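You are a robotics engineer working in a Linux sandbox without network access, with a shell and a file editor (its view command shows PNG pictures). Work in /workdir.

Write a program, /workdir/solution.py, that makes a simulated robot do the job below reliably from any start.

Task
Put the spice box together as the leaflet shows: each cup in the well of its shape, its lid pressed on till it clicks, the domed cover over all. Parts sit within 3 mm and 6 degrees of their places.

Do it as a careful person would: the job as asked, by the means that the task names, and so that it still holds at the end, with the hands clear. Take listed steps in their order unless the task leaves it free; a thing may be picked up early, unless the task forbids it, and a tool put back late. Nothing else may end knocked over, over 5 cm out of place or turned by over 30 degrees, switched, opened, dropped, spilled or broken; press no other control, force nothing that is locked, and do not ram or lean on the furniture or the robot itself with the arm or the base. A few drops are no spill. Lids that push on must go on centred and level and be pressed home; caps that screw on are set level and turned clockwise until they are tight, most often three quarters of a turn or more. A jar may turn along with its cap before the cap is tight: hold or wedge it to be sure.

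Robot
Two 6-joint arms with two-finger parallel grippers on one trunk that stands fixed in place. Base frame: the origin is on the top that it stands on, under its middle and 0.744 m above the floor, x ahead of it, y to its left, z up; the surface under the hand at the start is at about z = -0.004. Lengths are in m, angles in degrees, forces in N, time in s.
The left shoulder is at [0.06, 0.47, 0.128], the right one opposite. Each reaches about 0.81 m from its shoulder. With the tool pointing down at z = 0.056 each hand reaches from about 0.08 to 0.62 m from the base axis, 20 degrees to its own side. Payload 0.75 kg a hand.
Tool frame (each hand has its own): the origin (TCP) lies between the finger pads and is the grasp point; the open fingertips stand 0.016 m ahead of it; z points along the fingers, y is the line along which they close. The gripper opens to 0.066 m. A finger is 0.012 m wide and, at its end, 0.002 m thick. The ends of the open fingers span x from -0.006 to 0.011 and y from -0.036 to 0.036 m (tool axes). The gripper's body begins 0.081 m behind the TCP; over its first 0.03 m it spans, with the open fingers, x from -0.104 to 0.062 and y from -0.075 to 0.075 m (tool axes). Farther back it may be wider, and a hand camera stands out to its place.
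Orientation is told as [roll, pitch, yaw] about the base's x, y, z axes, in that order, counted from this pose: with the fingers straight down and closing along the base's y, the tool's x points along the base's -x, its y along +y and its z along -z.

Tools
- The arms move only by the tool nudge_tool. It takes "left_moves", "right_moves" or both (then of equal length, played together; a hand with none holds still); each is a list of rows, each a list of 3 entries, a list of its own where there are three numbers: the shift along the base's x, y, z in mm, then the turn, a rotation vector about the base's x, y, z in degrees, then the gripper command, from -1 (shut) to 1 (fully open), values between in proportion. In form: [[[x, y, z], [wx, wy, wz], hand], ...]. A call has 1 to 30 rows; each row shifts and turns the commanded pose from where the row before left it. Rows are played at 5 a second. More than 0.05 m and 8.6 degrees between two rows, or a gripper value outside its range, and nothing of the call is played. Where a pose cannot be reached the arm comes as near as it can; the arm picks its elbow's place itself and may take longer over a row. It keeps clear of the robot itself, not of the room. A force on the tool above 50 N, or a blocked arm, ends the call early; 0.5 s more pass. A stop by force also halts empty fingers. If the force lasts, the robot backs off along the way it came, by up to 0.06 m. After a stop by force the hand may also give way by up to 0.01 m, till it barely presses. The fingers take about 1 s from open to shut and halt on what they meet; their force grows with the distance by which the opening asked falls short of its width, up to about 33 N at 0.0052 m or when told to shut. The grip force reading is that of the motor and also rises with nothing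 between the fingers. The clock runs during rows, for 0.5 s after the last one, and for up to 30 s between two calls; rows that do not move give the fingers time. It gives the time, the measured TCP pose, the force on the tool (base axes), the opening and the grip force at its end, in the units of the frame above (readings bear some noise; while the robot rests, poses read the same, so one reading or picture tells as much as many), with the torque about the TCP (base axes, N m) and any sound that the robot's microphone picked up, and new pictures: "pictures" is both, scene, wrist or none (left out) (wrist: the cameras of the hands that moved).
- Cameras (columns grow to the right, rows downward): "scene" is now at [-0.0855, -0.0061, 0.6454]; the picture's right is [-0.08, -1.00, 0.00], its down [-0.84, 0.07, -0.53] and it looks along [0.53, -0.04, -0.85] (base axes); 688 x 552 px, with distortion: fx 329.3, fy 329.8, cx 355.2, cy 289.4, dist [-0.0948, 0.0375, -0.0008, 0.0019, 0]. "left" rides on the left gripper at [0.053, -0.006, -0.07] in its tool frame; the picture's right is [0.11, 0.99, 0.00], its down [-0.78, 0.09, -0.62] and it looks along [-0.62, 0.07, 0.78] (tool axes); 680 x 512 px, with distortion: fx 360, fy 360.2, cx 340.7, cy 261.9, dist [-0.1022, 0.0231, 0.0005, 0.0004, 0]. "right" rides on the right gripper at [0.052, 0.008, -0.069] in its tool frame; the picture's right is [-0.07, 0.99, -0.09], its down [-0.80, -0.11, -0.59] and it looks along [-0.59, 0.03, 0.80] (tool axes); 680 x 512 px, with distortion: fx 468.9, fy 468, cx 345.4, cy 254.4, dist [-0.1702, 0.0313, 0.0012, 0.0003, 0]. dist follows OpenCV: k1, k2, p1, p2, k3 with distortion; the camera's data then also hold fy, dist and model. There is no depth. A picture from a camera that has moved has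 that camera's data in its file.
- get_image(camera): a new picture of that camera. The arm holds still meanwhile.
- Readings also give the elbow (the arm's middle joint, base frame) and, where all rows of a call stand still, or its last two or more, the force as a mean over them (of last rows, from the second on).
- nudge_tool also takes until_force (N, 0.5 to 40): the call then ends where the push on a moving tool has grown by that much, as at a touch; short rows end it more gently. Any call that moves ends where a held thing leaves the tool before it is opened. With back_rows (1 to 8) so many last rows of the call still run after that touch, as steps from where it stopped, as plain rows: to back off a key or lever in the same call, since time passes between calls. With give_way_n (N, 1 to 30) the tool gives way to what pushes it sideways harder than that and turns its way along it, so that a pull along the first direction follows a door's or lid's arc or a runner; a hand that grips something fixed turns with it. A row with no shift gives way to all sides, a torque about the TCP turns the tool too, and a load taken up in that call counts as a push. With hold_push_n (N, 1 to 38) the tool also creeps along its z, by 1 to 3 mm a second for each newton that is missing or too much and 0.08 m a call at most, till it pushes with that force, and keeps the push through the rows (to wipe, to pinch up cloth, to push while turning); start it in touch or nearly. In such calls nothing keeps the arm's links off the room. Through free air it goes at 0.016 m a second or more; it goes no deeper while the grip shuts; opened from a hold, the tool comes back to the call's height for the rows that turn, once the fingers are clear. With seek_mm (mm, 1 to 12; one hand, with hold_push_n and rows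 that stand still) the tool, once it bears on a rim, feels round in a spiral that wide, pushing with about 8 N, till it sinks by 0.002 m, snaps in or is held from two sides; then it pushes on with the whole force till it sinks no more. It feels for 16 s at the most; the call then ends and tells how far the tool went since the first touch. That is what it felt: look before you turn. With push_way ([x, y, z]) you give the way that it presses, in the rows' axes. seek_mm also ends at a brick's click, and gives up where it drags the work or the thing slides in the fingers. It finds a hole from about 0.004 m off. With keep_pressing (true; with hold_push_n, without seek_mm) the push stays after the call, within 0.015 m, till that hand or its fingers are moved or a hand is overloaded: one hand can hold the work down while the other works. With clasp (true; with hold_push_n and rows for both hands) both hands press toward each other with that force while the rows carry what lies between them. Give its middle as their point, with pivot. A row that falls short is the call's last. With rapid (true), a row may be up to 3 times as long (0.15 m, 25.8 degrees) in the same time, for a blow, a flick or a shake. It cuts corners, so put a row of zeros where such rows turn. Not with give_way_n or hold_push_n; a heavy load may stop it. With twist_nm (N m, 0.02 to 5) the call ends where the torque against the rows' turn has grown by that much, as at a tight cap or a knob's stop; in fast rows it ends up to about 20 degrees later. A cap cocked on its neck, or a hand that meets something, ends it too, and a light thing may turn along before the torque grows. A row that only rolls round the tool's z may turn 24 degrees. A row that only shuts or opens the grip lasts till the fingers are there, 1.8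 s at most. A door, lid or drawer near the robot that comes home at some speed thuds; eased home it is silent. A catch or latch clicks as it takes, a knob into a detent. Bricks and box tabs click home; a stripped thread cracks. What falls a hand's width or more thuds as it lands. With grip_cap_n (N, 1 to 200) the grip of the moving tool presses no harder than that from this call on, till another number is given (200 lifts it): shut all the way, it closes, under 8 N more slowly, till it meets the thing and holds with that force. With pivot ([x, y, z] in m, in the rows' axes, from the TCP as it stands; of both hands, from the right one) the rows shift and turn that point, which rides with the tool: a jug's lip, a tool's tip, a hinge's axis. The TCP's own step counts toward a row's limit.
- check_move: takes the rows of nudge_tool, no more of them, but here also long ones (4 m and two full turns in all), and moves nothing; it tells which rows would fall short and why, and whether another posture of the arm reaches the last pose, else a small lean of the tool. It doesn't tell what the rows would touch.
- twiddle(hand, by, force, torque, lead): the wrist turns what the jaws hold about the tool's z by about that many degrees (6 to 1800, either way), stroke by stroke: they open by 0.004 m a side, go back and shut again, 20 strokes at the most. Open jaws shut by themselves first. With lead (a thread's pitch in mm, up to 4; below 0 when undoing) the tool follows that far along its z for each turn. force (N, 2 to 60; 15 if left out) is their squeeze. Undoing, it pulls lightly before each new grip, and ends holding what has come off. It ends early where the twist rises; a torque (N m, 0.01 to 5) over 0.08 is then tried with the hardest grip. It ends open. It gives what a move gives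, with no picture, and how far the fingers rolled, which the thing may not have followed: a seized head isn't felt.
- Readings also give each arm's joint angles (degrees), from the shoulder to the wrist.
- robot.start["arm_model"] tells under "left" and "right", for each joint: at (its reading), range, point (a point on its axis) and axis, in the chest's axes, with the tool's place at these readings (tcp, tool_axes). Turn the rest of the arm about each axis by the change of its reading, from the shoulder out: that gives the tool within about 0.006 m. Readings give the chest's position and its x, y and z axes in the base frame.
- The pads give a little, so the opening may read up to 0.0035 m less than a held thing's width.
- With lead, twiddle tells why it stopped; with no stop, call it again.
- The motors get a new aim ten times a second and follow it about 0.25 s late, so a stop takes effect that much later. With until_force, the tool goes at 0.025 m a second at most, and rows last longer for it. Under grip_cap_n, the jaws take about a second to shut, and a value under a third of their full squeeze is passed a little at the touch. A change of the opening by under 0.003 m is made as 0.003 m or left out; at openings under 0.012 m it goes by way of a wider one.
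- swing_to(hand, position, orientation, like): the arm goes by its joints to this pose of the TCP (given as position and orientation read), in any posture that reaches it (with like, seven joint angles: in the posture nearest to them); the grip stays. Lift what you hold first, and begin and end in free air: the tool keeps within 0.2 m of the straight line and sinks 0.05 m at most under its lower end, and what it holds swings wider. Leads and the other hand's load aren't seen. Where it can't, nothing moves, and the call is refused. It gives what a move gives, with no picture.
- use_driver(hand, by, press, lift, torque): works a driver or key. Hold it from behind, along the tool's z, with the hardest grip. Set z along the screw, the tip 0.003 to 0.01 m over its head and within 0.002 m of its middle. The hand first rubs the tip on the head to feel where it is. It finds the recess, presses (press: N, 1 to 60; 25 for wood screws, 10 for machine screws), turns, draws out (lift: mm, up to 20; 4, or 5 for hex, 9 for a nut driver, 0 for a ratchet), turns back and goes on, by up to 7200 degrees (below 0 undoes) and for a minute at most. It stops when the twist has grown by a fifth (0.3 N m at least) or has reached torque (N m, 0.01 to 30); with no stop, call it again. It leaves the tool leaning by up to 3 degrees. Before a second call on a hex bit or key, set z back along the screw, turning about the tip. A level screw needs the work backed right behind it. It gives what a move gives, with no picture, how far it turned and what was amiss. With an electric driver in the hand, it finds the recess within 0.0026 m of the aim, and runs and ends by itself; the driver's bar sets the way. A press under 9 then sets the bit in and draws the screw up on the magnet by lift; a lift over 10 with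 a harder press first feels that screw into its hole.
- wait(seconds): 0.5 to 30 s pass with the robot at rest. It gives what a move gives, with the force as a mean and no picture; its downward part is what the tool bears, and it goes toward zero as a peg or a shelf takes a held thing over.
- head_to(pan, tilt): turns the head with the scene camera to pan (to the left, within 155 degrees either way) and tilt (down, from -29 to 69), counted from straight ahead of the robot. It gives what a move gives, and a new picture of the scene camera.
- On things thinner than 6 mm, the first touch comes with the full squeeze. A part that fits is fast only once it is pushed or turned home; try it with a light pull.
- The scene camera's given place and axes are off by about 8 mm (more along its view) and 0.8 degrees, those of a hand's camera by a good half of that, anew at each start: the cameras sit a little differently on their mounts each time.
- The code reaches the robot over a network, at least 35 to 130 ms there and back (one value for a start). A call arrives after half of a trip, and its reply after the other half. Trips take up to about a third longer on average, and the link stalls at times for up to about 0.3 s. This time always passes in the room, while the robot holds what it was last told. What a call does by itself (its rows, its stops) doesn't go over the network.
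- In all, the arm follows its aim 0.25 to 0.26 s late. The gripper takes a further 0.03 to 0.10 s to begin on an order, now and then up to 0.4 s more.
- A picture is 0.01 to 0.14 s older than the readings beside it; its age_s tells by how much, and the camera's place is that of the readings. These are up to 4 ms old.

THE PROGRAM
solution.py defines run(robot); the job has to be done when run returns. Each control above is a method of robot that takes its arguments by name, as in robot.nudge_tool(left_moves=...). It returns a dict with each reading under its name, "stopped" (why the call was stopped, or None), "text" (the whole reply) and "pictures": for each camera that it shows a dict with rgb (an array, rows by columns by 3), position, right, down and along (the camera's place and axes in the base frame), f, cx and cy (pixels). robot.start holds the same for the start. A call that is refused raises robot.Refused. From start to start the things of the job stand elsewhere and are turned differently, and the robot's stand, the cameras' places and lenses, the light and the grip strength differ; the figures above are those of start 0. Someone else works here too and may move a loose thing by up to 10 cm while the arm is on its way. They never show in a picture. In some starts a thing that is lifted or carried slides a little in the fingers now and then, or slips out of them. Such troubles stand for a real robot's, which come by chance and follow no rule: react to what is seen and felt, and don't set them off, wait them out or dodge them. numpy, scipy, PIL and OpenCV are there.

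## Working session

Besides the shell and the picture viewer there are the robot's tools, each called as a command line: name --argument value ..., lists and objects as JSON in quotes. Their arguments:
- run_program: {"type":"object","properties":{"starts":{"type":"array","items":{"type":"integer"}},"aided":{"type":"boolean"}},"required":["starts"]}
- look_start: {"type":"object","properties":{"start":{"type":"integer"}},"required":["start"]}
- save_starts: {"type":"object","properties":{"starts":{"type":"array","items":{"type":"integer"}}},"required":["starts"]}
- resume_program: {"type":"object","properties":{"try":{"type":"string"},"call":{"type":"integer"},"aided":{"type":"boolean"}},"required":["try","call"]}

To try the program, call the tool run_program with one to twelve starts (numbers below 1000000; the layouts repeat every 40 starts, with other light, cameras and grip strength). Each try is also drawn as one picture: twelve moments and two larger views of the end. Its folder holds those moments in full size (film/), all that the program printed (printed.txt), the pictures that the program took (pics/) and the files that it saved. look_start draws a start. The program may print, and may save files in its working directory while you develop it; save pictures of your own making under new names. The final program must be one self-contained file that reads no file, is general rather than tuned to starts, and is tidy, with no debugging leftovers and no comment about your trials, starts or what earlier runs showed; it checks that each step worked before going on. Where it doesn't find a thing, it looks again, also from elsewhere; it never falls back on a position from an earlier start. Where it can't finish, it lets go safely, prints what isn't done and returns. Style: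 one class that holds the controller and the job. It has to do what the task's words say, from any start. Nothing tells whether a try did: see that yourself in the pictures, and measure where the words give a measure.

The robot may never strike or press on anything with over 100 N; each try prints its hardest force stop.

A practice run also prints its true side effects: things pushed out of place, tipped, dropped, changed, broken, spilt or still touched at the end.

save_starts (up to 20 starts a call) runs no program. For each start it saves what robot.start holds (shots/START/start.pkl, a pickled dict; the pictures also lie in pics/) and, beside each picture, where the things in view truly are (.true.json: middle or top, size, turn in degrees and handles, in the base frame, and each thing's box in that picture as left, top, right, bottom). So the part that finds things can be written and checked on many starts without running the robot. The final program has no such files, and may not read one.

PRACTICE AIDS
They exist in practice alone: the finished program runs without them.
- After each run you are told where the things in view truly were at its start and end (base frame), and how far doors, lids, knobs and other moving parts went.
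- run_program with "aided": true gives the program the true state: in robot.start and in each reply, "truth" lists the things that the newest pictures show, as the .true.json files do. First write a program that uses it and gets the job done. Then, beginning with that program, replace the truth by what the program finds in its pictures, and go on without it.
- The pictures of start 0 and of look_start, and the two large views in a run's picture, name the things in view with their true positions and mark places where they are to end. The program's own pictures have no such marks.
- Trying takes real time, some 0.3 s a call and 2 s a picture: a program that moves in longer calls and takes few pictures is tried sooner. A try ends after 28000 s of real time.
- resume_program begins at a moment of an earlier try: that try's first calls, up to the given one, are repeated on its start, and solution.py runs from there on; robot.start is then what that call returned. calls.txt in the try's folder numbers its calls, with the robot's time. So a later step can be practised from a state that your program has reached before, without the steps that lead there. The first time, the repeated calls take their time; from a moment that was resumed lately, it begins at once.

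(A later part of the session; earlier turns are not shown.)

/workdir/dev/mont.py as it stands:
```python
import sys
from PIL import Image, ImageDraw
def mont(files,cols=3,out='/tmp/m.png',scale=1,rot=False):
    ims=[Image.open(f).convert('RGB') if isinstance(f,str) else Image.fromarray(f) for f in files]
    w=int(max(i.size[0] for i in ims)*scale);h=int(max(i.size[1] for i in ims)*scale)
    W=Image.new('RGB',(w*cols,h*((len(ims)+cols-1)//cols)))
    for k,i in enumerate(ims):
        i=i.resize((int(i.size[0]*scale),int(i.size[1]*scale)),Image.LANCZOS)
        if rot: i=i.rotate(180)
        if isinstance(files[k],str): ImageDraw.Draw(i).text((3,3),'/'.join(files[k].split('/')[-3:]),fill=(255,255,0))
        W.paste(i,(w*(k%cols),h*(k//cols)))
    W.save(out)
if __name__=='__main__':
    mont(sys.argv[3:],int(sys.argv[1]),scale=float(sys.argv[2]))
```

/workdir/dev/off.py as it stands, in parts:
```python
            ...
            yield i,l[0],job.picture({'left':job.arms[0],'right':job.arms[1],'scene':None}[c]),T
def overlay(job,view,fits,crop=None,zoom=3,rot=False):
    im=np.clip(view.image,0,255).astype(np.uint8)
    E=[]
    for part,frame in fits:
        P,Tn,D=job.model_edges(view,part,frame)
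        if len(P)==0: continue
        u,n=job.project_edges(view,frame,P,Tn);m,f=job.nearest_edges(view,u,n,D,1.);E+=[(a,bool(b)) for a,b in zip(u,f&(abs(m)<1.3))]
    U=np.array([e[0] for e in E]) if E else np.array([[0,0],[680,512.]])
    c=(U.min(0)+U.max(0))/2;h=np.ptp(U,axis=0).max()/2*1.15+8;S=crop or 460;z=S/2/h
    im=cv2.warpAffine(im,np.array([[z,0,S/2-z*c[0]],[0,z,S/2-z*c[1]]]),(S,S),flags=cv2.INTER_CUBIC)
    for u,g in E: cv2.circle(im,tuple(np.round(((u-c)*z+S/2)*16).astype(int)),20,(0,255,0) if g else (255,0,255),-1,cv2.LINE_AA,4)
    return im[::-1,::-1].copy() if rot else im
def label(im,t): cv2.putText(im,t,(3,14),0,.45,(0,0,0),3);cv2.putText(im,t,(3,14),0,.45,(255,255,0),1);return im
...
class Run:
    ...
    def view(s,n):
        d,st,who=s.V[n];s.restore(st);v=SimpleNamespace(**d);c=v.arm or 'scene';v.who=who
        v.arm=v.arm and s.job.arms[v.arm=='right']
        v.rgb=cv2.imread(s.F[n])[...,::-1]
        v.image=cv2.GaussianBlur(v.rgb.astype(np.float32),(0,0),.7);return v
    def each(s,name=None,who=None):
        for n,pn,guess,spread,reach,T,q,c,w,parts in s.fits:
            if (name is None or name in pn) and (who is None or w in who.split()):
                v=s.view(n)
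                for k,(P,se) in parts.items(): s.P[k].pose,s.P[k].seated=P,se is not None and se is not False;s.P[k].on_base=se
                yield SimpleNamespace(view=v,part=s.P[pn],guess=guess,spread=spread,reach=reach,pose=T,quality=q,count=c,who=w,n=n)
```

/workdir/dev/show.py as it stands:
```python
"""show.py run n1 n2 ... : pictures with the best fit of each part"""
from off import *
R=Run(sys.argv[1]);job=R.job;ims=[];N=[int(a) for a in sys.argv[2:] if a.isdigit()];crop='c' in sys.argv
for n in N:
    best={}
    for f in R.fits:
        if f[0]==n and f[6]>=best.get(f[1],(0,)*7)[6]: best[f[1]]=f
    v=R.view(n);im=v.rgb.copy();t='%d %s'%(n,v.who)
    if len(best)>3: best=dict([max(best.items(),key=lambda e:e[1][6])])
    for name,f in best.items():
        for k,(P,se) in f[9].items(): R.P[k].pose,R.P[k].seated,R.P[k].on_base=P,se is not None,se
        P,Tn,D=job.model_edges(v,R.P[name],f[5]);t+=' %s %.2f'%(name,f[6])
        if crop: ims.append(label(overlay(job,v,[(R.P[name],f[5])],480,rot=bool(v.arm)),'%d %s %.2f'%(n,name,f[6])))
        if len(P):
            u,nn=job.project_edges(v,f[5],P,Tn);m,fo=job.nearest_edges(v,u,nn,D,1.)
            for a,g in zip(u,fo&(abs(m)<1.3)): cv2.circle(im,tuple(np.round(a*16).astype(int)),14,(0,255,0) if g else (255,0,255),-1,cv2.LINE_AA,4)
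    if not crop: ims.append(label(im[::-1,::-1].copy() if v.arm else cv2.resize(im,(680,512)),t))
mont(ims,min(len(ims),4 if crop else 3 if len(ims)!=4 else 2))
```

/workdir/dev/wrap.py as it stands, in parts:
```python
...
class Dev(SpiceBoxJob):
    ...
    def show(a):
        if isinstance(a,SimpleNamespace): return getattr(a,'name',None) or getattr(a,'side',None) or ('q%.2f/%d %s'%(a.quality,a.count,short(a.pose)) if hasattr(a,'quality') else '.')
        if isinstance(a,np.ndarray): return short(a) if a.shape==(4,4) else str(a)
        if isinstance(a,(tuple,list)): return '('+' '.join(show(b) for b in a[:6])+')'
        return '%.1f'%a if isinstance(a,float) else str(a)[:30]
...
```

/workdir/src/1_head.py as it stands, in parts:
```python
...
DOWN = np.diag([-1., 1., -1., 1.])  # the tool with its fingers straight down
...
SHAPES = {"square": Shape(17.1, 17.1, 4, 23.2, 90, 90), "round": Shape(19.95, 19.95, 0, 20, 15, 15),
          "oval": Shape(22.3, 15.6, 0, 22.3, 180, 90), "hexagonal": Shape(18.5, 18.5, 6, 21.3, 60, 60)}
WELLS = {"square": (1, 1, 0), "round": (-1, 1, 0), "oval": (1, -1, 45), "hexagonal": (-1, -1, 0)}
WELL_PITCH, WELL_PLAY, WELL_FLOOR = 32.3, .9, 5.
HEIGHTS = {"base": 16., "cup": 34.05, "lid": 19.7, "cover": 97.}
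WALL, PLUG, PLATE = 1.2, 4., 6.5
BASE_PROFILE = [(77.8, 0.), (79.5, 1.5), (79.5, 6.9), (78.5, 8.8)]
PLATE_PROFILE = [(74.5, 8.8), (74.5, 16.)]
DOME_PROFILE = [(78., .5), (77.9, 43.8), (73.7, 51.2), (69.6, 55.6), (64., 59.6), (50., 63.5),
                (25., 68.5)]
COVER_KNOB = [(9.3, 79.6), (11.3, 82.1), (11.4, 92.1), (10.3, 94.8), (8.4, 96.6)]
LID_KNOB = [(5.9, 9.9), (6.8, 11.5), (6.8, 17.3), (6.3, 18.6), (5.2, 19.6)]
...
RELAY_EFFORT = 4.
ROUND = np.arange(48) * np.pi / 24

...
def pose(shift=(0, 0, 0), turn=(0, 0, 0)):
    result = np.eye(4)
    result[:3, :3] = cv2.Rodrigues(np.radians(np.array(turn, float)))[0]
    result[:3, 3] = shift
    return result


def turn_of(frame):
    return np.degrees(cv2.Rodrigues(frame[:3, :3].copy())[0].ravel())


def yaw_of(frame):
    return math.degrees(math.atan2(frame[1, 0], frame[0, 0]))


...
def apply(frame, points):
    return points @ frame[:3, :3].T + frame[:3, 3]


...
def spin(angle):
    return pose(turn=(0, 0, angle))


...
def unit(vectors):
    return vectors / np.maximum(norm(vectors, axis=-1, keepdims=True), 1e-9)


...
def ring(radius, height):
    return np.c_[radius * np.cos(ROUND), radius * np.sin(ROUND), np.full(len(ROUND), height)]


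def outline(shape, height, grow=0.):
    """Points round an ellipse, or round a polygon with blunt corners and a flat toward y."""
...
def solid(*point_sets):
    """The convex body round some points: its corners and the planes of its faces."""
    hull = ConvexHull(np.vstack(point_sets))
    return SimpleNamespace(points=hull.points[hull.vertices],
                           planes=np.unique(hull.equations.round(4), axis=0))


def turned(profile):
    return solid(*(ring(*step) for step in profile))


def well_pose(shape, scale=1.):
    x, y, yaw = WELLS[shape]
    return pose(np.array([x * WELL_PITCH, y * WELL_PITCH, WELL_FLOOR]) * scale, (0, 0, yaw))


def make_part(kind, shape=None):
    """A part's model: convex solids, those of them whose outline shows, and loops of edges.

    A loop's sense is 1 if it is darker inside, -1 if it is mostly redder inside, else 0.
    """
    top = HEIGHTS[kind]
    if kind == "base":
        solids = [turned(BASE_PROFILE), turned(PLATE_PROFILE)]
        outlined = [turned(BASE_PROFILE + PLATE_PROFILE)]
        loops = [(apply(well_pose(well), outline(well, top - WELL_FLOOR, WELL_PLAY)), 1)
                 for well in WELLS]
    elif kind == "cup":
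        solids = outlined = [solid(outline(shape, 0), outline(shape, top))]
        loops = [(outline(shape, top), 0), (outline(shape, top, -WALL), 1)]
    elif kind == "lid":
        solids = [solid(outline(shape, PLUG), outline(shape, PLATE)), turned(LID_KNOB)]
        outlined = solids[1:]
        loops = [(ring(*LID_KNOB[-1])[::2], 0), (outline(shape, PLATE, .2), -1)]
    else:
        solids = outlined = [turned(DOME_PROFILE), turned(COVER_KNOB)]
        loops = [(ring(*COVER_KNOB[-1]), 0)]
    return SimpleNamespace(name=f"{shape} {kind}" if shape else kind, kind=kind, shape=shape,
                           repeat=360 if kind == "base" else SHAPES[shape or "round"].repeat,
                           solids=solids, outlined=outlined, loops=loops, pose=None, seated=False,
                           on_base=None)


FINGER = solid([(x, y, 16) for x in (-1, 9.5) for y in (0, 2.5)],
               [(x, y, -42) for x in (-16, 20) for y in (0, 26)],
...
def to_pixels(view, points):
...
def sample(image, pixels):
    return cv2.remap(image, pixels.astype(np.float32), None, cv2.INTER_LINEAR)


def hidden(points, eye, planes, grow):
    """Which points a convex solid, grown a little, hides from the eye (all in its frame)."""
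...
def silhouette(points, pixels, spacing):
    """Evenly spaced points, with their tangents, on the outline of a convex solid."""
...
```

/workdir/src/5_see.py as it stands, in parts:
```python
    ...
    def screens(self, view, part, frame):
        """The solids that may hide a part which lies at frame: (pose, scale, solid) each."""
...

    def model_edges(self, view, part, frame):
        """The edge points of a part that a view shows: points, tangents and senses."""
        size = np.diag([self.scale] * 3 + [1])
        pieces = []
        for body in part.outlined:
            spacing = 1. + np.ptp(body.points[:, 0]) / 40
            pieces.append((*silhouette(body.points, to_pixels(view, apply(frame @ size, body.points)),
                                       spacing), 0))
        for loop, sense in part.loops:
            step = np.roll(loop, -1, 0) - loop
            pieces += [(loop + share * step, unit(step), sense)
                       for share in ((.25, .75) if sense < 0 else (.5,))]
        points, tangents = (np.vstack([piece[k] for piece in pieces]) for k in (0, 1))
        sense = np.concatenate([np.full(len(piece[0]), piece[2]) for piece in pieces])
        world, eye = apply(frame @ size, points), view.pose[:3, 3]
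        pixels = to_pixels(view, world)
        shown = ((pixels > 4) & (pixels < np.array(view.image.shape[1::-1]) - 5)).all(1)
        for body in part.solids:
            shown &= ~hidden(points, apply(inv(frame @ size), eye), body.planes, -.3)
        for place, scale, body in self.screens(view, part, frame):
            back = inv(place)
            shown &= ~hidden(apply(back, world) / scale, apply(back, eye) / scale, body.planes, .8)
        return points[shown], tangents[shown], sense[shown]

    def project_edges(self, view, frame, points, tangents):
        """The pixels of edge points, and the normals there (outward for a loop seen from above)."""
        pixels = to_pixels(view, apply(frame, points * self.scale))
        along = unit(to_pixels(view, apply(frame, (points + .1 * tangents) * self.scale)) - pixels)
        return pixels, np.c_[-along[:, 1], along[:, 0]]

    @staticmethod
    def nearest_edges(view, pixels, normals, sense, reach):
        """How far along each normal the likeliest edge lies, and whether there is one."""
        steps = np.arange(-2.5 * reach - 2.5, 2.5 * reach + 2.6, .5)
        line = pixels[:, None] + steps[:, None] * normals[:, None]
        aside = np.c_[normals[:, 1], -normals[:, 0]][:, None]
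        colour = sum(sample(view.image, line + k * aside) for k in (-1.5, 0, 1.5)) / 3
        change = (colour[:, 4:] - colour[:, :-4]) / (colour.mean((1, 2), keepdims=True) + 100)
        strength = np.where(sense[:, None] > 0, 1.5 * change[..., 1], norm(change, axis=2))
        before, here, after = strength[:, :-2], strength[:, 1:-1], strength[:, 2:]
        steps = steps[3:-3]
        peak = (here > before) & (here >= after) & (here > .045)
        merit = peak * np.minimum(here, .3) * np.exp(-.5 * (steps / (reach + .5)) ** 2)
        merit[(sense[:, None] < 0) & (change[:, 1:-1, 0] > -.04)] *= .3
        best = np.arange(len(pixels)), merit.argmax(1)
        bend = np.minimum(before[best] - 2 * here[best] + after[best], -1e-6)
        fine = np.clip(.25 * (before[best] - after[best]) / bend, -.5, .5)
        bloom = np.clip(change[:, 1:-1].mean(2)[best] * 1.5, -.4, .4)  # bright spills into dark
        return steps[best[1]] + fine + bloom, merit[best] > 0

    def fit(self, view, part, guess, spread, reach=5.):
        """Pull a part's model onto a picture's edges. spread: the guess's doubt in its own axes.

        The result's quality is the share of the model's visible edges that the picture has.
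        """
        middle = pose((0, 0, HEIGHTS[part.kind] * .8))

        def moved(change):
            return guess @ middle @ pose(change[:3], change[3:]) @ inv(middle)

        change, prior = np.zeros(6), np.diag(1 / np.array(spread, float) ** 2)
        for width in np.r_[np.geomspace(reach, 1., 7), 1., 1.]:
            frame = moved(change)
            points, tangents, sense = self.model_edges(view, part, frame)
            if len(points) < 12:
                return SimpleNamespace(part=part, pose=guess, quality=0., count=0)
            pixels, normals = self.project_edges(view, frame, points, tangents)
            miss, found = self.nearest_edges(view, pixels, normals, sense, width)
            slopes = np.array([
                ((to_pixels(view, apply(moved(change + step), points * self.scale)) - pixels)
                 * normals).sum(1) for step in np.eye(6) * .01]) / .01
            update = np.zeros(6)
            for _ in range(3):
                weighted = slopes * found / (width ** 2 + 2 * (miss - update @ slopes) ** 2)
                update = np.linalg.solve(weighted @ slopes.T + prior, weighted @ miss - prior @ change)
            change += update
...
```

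View /tmp/m.png

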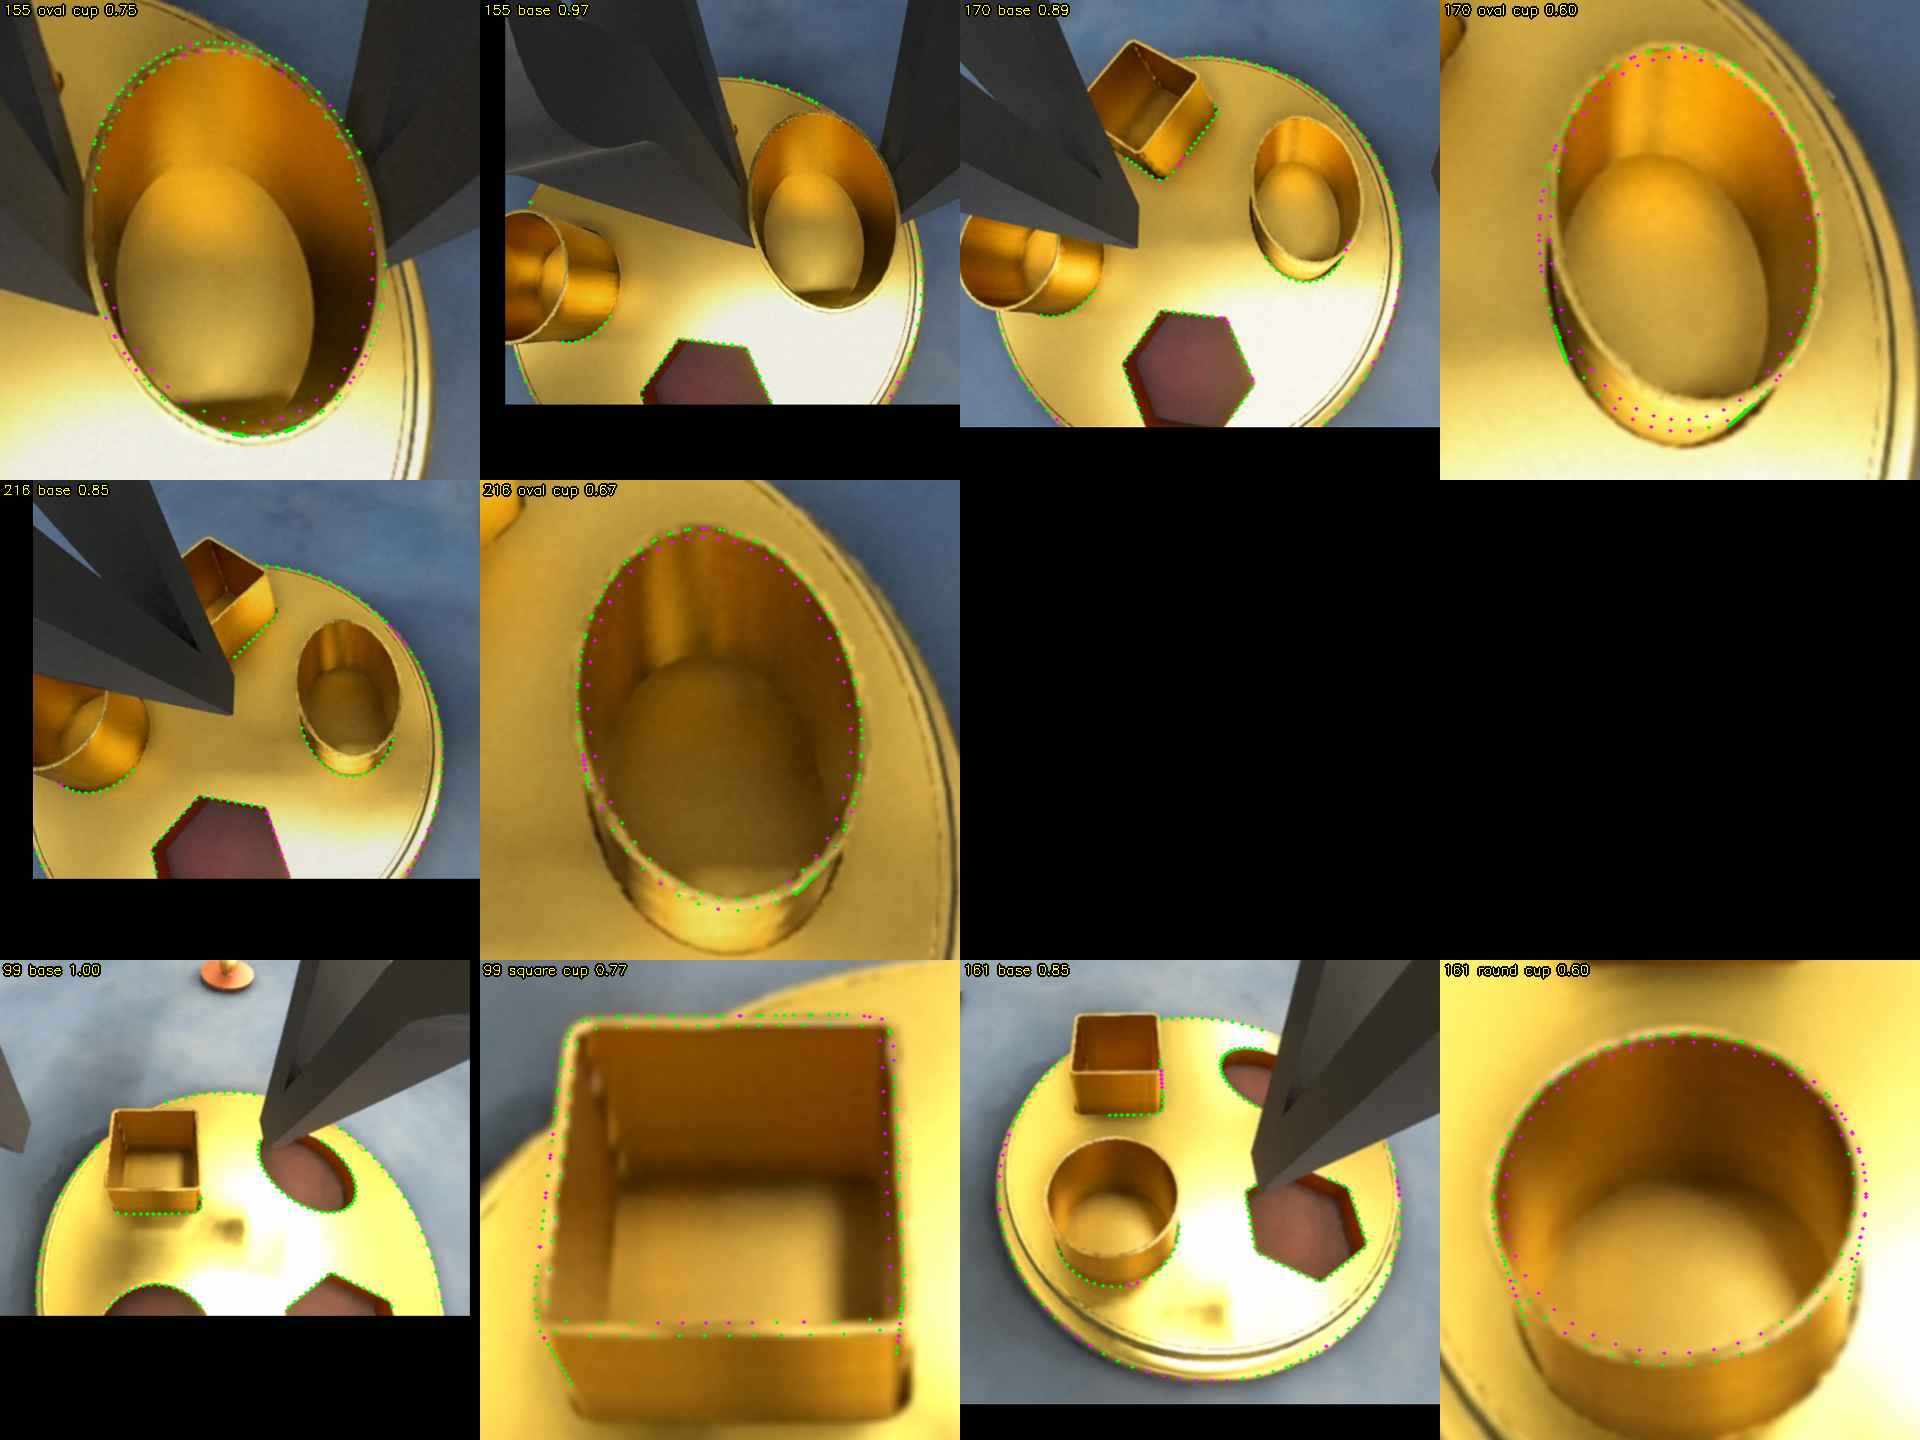

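```bash
cd /workdir/src && python3 - <<'E'
s=open('1_head.py').read()
a=s.index('def make_part(');b=s.index('FINGER = ')
s=s[:a]+'''def make_part(kind, shape=None):
    """A part's model: convex solids, those whose outline shows, loops of edges, and openings."""
    top, mouths = HEIGHTS[kind], []
    if kind == "base":
        solids = [turned(BASE_PROFILE), turned(PLATE_PROFILE)]
        outlined = [turned(BASE_PROFILE + PLATE_PROFILE)]
        loops = [(apply(well_pose(well), outline(well, top - WELL_FLOOR, WELL_PLAY)), HOLE)
                 for well in WELLS]
    elif kind == "cup":
        solids = outlined = [solid(outline(shape, 0), outline(shape, top))]
        mouths = [solid(outline(shape, top - 1, -2 * WALL), outline(shape, top, -2 * WALL))]
        loops = [(outline(shape, top - RIM_DROP, -RIM_INSET), RIM), (outline(shape, FLOOR_Z, -FLOOR_IN), PLAIN)]
    elif kind == "lid":
        solids = [solid(outline(shape, PLUG), outline(shape, PLATE)), turned(LID_KNOB)]
        outlined = solids[1:]
        loops = [(ring(*LID_KNOB[-1])[::2], PLAIN), (outline(shape, PLATE, .2), FACE)]
    else:
        solids = outlined = [turned(DOME_PROFILE), turned(COVER_KNOB)]
        loops = [(ring(*COVER_KNOB[-1]), PLAIN)]
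    return SimpleNamespace(
        name=f"{shape} {kind}" if shape else kind, kind=kind, shape=shape, solids=solids,
        outlined=outlined, loops=loops, mouths=mouths, pose=None, seated=False, on_base=None,
        repeat=360 if kind == "base" else SHAPES[shape or "round"].repeat)


'''+s[b:]
s=s.replace("ROUND = np.arange","RIM_DROP, RIM_INSET, FLOOR_Z, FLOOR_IN = .28, .6, 1.2, 1.2\nPLAIN, HOLE, FACE, RIM = range(4)  # edges: any, darker inside, redder inside, a thin bright bead\nROUND = np.arange")
open('1_head.py','w').write(s)
s=open('5_see.py').read()
a=s.index('    def model_edges(');b=s.index('    def project_edges(')
s=s[:a]+'''    def model_edges(self, view, part, frame):
        """The edge points of a part that a view shows, their tangents and their kinds."""
        placed, eye = frame @ np.diag([self.scale] * 3 + [1]), view.pose[:3, 3]
        pieces = []
        for body in part.outlined:
            points, tangents = silhouette(body.points, to_pixels(view, apply(placed, body.points)),
                                          1. + np.ptp(body.points[:, 0]) / 40)
            plain = points[:, 2] < (HEIGHTS["cup"] - 4 if part.mouths else math.inf)
            pieces.append((points[plain], tangents[plain], PLAIN))
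        for loop, kind in part.loops:
            step = np.roll(loop, -1, 0) - loop
            pieces += [(loop + share * step, unit(step), kind)
                       for share in ((.25, .75) if kind in (FACE, RIM) else (.5,))]
        points, tangents = (np.vstack([piece[k] for piece in pieces]) for k in (0, 1))
        kinds = np.concatenate([np.full(len(piece[0]), piece[2]) for piece in pieces])
        world, own_eye = apply(placed, points), apply(inv(placed), eye)
        shown = ~np.any([hidden(points, own_eye, body.planes, -.3) for body in part.solids], 0)
        for mouth in part.mouths:
            shown |= hidden(points, own_eye, mouth.planes, 0) | (kinds == RIM)
        pixels = to_pixels(view, world)
        shown &= ((pixels > 6) & (pixels < np.array(view.image.shape[1::-1]) - 7)).all(1)
        for place, scale, body in self.screens(view, part, frame):
            back = inv(place)
            shown &= ~hidden(apply(back, world) / scale, apply(back, eye) / scale, body.planes, .6)
        return points[shown], tangents[shown], kinds[shown]

'''+s[b:]
a=s.index('    @staticmethod\n    def nearest_edges(');b=s.index('    def fit(')
s=s[:a]+'''    @staticmethod
    def nearest_edges(view, pixels, normals, kinds, reach, bead):
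        """How far along each normal the likeliest edge lies, and whether there is one.

        reach is how far off an edge is likely to be and bead how wide a rim looks, in pixels.
        """
        steps = np.arange(-2.5 * reach - 6, 2.5 * reach + 6.1, .5)
        line = pixels[:, None] + steps[:, None] * normals[:, None]
        aside = np.c_[normals[:, 1], -normals[:, 0]][:, None]
        colour = sum(sample(view.image, line + k * aside) for k in (-1.5, 0, 1.5)) / 3
        change = (colour[:, 4:] - colour[:, :-4]) / (colour.mean((1, 2), keepdims=True) + 100)
        size, rise, kinds = norm(change, axis=2), change.mean(2), kinds[:, None]
        pair = sum(np.roll(.2 * np.tanh((3 * size + 3 * sign * rise)), sign * round(max(bead, 2.5)), 1)
                   for sign in (1, -1))
        strength = np.select([kinds == HOLE, kinds == RIM], [1.5 * change[..., 1], .75 * pair], size)
        before, here, after = strength[:, :-2], strength[:, 1:-1], strength[:, 2:]
        steps = steps[3:-3]
        peak = (here > before) & (here >= after) & (here > .045) & (abs(steps) < 2.5 * reach + 1.1)
        merit = peak * np.minimum(here, .3) * np.exp(-.5 * (steps / (reach + .5)) ** 2)
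        merit[(kinds == FACE) & (change[:, 1:-1, 0] > -.04)] *= .3
        best = np.arange(len(pixels)), merit.argmax(1)
        bend = np.minimum(before[best] - 2 * here[best] + after[best], -1e-6)
        fine = np.clip(.25 * (before[best] - after[best]) / bend, -.5, .5)
        bloom = np.clip(1.5 * rise * (kinds != RIM), -.4, .4)  # bright spills into dark
        return steps[best[1]] + fine + bloom[:, 1:-1][best], merit[best] > 0

'''+s[b:]
s=s.replace("points, tangents, sense = self.model_edges","points, tangents, kinds = self.model_edges").replace("normals, sense, width)","normals, kinds, width, bead)")
s=s.replace('''        change, prior = np.zeros(6)''','''        bead = WALL * view.focal[0] / norm((guess @ middle - view.pose)[:3, 3])
        change, prior = np.zeros(6)''')
open('5_see.py','w').write(s)
s=open('../dev/off.py').read()
s=s.replace("job.nearest_edges(view,u,n,D,1.)","job.nearest_edges(view,u,n,D,1.,bead(view,frame))").replace("def overlay(","def bead(v,T): return 1.2*v.focal[0]/norm(apply(T,np.array([0,0,27.]))-v.pose[:3,3])\ndef overlay(")
open('../dev/off.py','w').write(s)
s=open('../dev/show.py').read()
s=s.replace("nn,D,1.)","nn,D,1.,bead(v,f[5]))")
open('../dev/show.py','w').write(s)
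E
cd ../dev; cat > g7.py <<'E'
import off
from off import *
from scipy.optimize import minimize
G=off.__dict__
run=sys.argv[1]
R=Run(run);job=R.job;I={}
for f in R.each('cup',who='extra'):
    if f.quality>.5: I.setdefault(f.part.name,[]).append(f)
for p in job.parts: p.pose=None
for n,F in I.items():
    if len(F)<4: continue
    part=F[0].part;m=np.median([[*f.pose[:2,3],yaw_of(f.pose)] for f in F],0)
    def cost(v,reach):
        G['RIM_DROP'],G['RIM_INSET'],G['FLOOR_Z']=.3+v[0],.6+v[1]*.5,1.2+2*v[2];q=make_part('cup',part.shape);c=0
        for i,f in enumerate(F):
            T=pose((m[0]+v[3],m[1]+v[4],job.table+v[6]),(0,0,m[2]+2*v[5]))
            P,Tn,D=job.model_edges(f.view,q,T)
            u,nn=job.project_edges(f.view,T,P,Tn);ms,fo=job.nearest_edges(f.view,u,nn,D,reach,bead(f.view,T))
            w=fo/(1+ms**2/reach**2);sh=np.linalg.solve((nn.T*w)@nn+np.eye(2)*3,(nn.T*w)@ms);ms=ms-nn@sh
            c+=np.mean(np.where(fo,ms**2/(ms**2+reach**2*.5),1))+.01*sh@sh
        return c/len(F)
    v=np.zeros(7)
    for reach in (2.,1.,1.): v=minimize(cost,v,args=(reach,),method='Nelder-Mead',options=dict(maxfev=250,initial_simplex=np.vstack([v,v+np.eye(7)*.3*reach]))).x
    print(run,n,'cost %.2f'%cost(v,1.),'drop %.2f inset %.2f floor %.2f dz %.2f'%(G['RIM_DROP'],G['RIM_INSET'],G['FLOOR_Z'],v[6]),flush=True)
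E
export OMP_NUM_THREADS=1 OPENBLAS_NUM_THREADS=1; (python3 g7.py 008_start1 & python3 g7.py 008_start6; wait) 2>&1 | tail
cat > g8.py <<'E'
from off import *
np.set_printoptions(precision=1)
ims=[]
for run in ('012_start1','012_start6','012_start9'):
  R=Run(run);job=R.job;seen=set()
  for f in R.each('cup',who='track_held check_seated'):
    if f.n in seen: continue
    seen.add(f.n);g=job.fit(f.view,f.part,f.guess,f.spread,f.reach)
    if f.who=='track_held': D=inv(f.view.tool)@g.pose;print(run[4:],f.n,f.part.shape[:2],'%.2f>%.2f'%(f.quality,g.quality),apply(D,np.array([0,0,25*job.scale])),turn_of(DOWN@D@spin(-round(yaw_of(DOWN@D)/15)*15)))
    else: D=inv(f.guess)@g.pose;print(run[4:],f.n,'SEAT','%.2f>%.2f'%(f.quality,g.quality),D[:3,3],turn_of(D))
    if f.who!='track_held' or f.n in(155,219,129,147): ims.append(label(overlay(job,f.view,[(f.part,g.pose)],320,rot=True),'%d %.2f'%(f.n,g.quality)))
mont(ims,6)
E
python3 g8.py
```

```text
008_start1 square cup cost 0.25 drop 0.62 inset 0.53 floor 1.47 dz 0.21
008_start6 square cup cost 0.21 drop 0.72 inset 0.60 floor 1.31 dz 1.54
008_start1 round cup cost 0.22 drop 0.01 inset 0.55 floor 1.91 dz 0.39
008_start6 round cup cost 0.17 drop -0.05 inset 0.63 floor 1.69 dz 0.60
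008_start1 oval cup cost 0.26 drop 0.03 inset 0.56 floor 2.53 dz 0.04
start1 124 sq 0.77>0.82 [ 2.5 -0.2  6.1] [ 0.3 -1.2  0.1]
start1 127 sq 0.81>0.84 [2.7 0.  5.5] [ 0.1 -0.5 -0. ]
start1 129 sq 0.78>0.85 [ 2.9 -0.3  5.4] [ 0.2 -0.5 -0.1]
start1 143 SEAT 0.81>0.96 [ 0.3  1.2 -0.5] [ 0.9 -0.7 -1.2]
start1 152 ro 0.82>0.87 [ 3.6 -0.2  7.6] [ 0.2 11.9  0.1]
start1 155 ro 0.94>0.97 [ 3.8 -0.1  7.8] [ 0.2 12.   0.1]
start1 157 ro 0.92>0.96 [ 3.9 -0.4  7.8] [ 0.2 12.   0.1]
start1 176 SEAT 0.87>0.96 [0.  0.  0.2] [ 0.3 -0.5  0. ]
start1 190 ov 0.68>0.97 [5.5 0.4 7.3] [ -0.5 -11.6   0.1]
start1 210 ov 0.79>0.98 [4.7 0.4 7.8] [ -0.3 -11.7   1.8]
start1 214 ov 0.74>0.94 [4.4 0.6 7.2] [ -0.2 -11.9   1.6]
start1 219 ov 0.72>0.89 [4.3 0.5 7. ] [ -0.4 -11.9   1.7]
start1 237 SEAT 0.82>0.98 [ 1.1 -0.1  1.3] [ 1.7 -2.2  0.5]
start6 80 sq 0.66>0.80 [3.6 0.5 8. ] [ 0.3 -0.7  0.1]
start6 83 sq 0.89>0.88 [ 3.7  0.4 11. ] [ 0.2 -0.4 -0.3]
start6 87 sq 0.82>0.92 [ 3.6  0.5 10.7] [-0.  -0.3 -0. ]
start6 102 SEAT 0.82>0.99 [0.2 1.  0.9] [ 2.7 -0.8 -0.1]
start6 114 ro 0.66>0.81 [5.1 0.6 9.9] [-0.2  0.3  0.2]
start6 117 ro 0.92>0.92 [5.3 0.2 9.8] [0.1 0.2 0.2]
start6 119 ro 0.87>0.91 [5.3 0.6 9.8] [-0.2  0.2  0.2]
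start6 134 SEAT 0.70>0.97 [ 0.6 -0.2  4.8] [ 0.1 -0.9  0. ]
start6 149 ov 0.83>0.82 [6.  0.1 6.2] [ -0.7 -12.1   0.2]
start6 153 ov 0.71>0.94 [ 5.4 -0.1  5.8] [ -0.4 -12.    0.4]
start6 155 ov 0.75>0.88 [5.9 0.2 6.1] [ -0.4 -12.1   0.6]
start6 170 SEAT 0.60>0.88 [-1.  -0.9  7.4] [-5.6  6.  -7.2]
start6 182 ov 0.63>0.93 [ 3.5 -2.3  9.1] [-6.9 -9.2 -6.5]
start6 185 ov 0.69>0.61 [ 3.5 -1.4 10.4] [-10.7  -9.    6.6]
start6 198 ov 0.88>0.94 [6.  0.1 7.1] [ 0.3 -0.3  0.7]
start6 200 ov 0.87>0.90 [ 5.9 -0.1  7. ] [ 0.2 -0.4  0.5]
start6 216 SEAT 0.67>0.96 [-1.   0.1  1.5] [0.3 3.5 1.5]
start6 228 ov 0.73>0.84 [ 4.6 -0.5  5.8] [-3.8 -5.3  0.8]
start6 231 ov 0.66>0.93 [5.3 0.2 4.7] [-0.2 -2.8 -1.2]
start9 80 sq 0.88>0.88 [4.4 0.3 9.4] [ 0.1  0.4 -0.5]
start9 83 sq 0.87>0.91 [4.5 0.6 9.4] [ 0.   0.4 -0.4]
start9 87 sq 0.91>0.94 [4.4 0.3 9.5] [-0.1  0.3 -0.7]
start9 99 SEAT 0.77>0.93 [ 0.5 -0.2  0. ] [-0.5 -1.3  0.2]
start9 113 sq 0.87>0.95 [3.6 0.3 9.6] [ 0.6 -0.8  0.5]
start9 116 sq 0.89>0.91 [4.3 0.5 9.3] [0.1 0.3 0.3]
start9 118 sq 0.90>0.93 [4.  0.2 9.4] [0.1 0.2 0.2]
start9 132 SEAT 0.63>0.90 [0.5 1.1 1.1] [ 0.8 -1.4  0.6]
start9 142 ro 0.91>0.87 [ 4.1  0.6 10. ] [ 0.7  0.2 -0.5]
start9 145 ro 0.92>0.89 [ 4.3  0.3 10.6] [ 0.3  0.4 -0.5]
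start9 147 ro 0.76>0.85 [ 4.1  0.5 10. ] [ 0.2  0.4 -0.5]
start9 161 SEAT 0.60>0.89 [ 0.5 -0.6 -0.6] [-0.8 -0.2  0. ]
```

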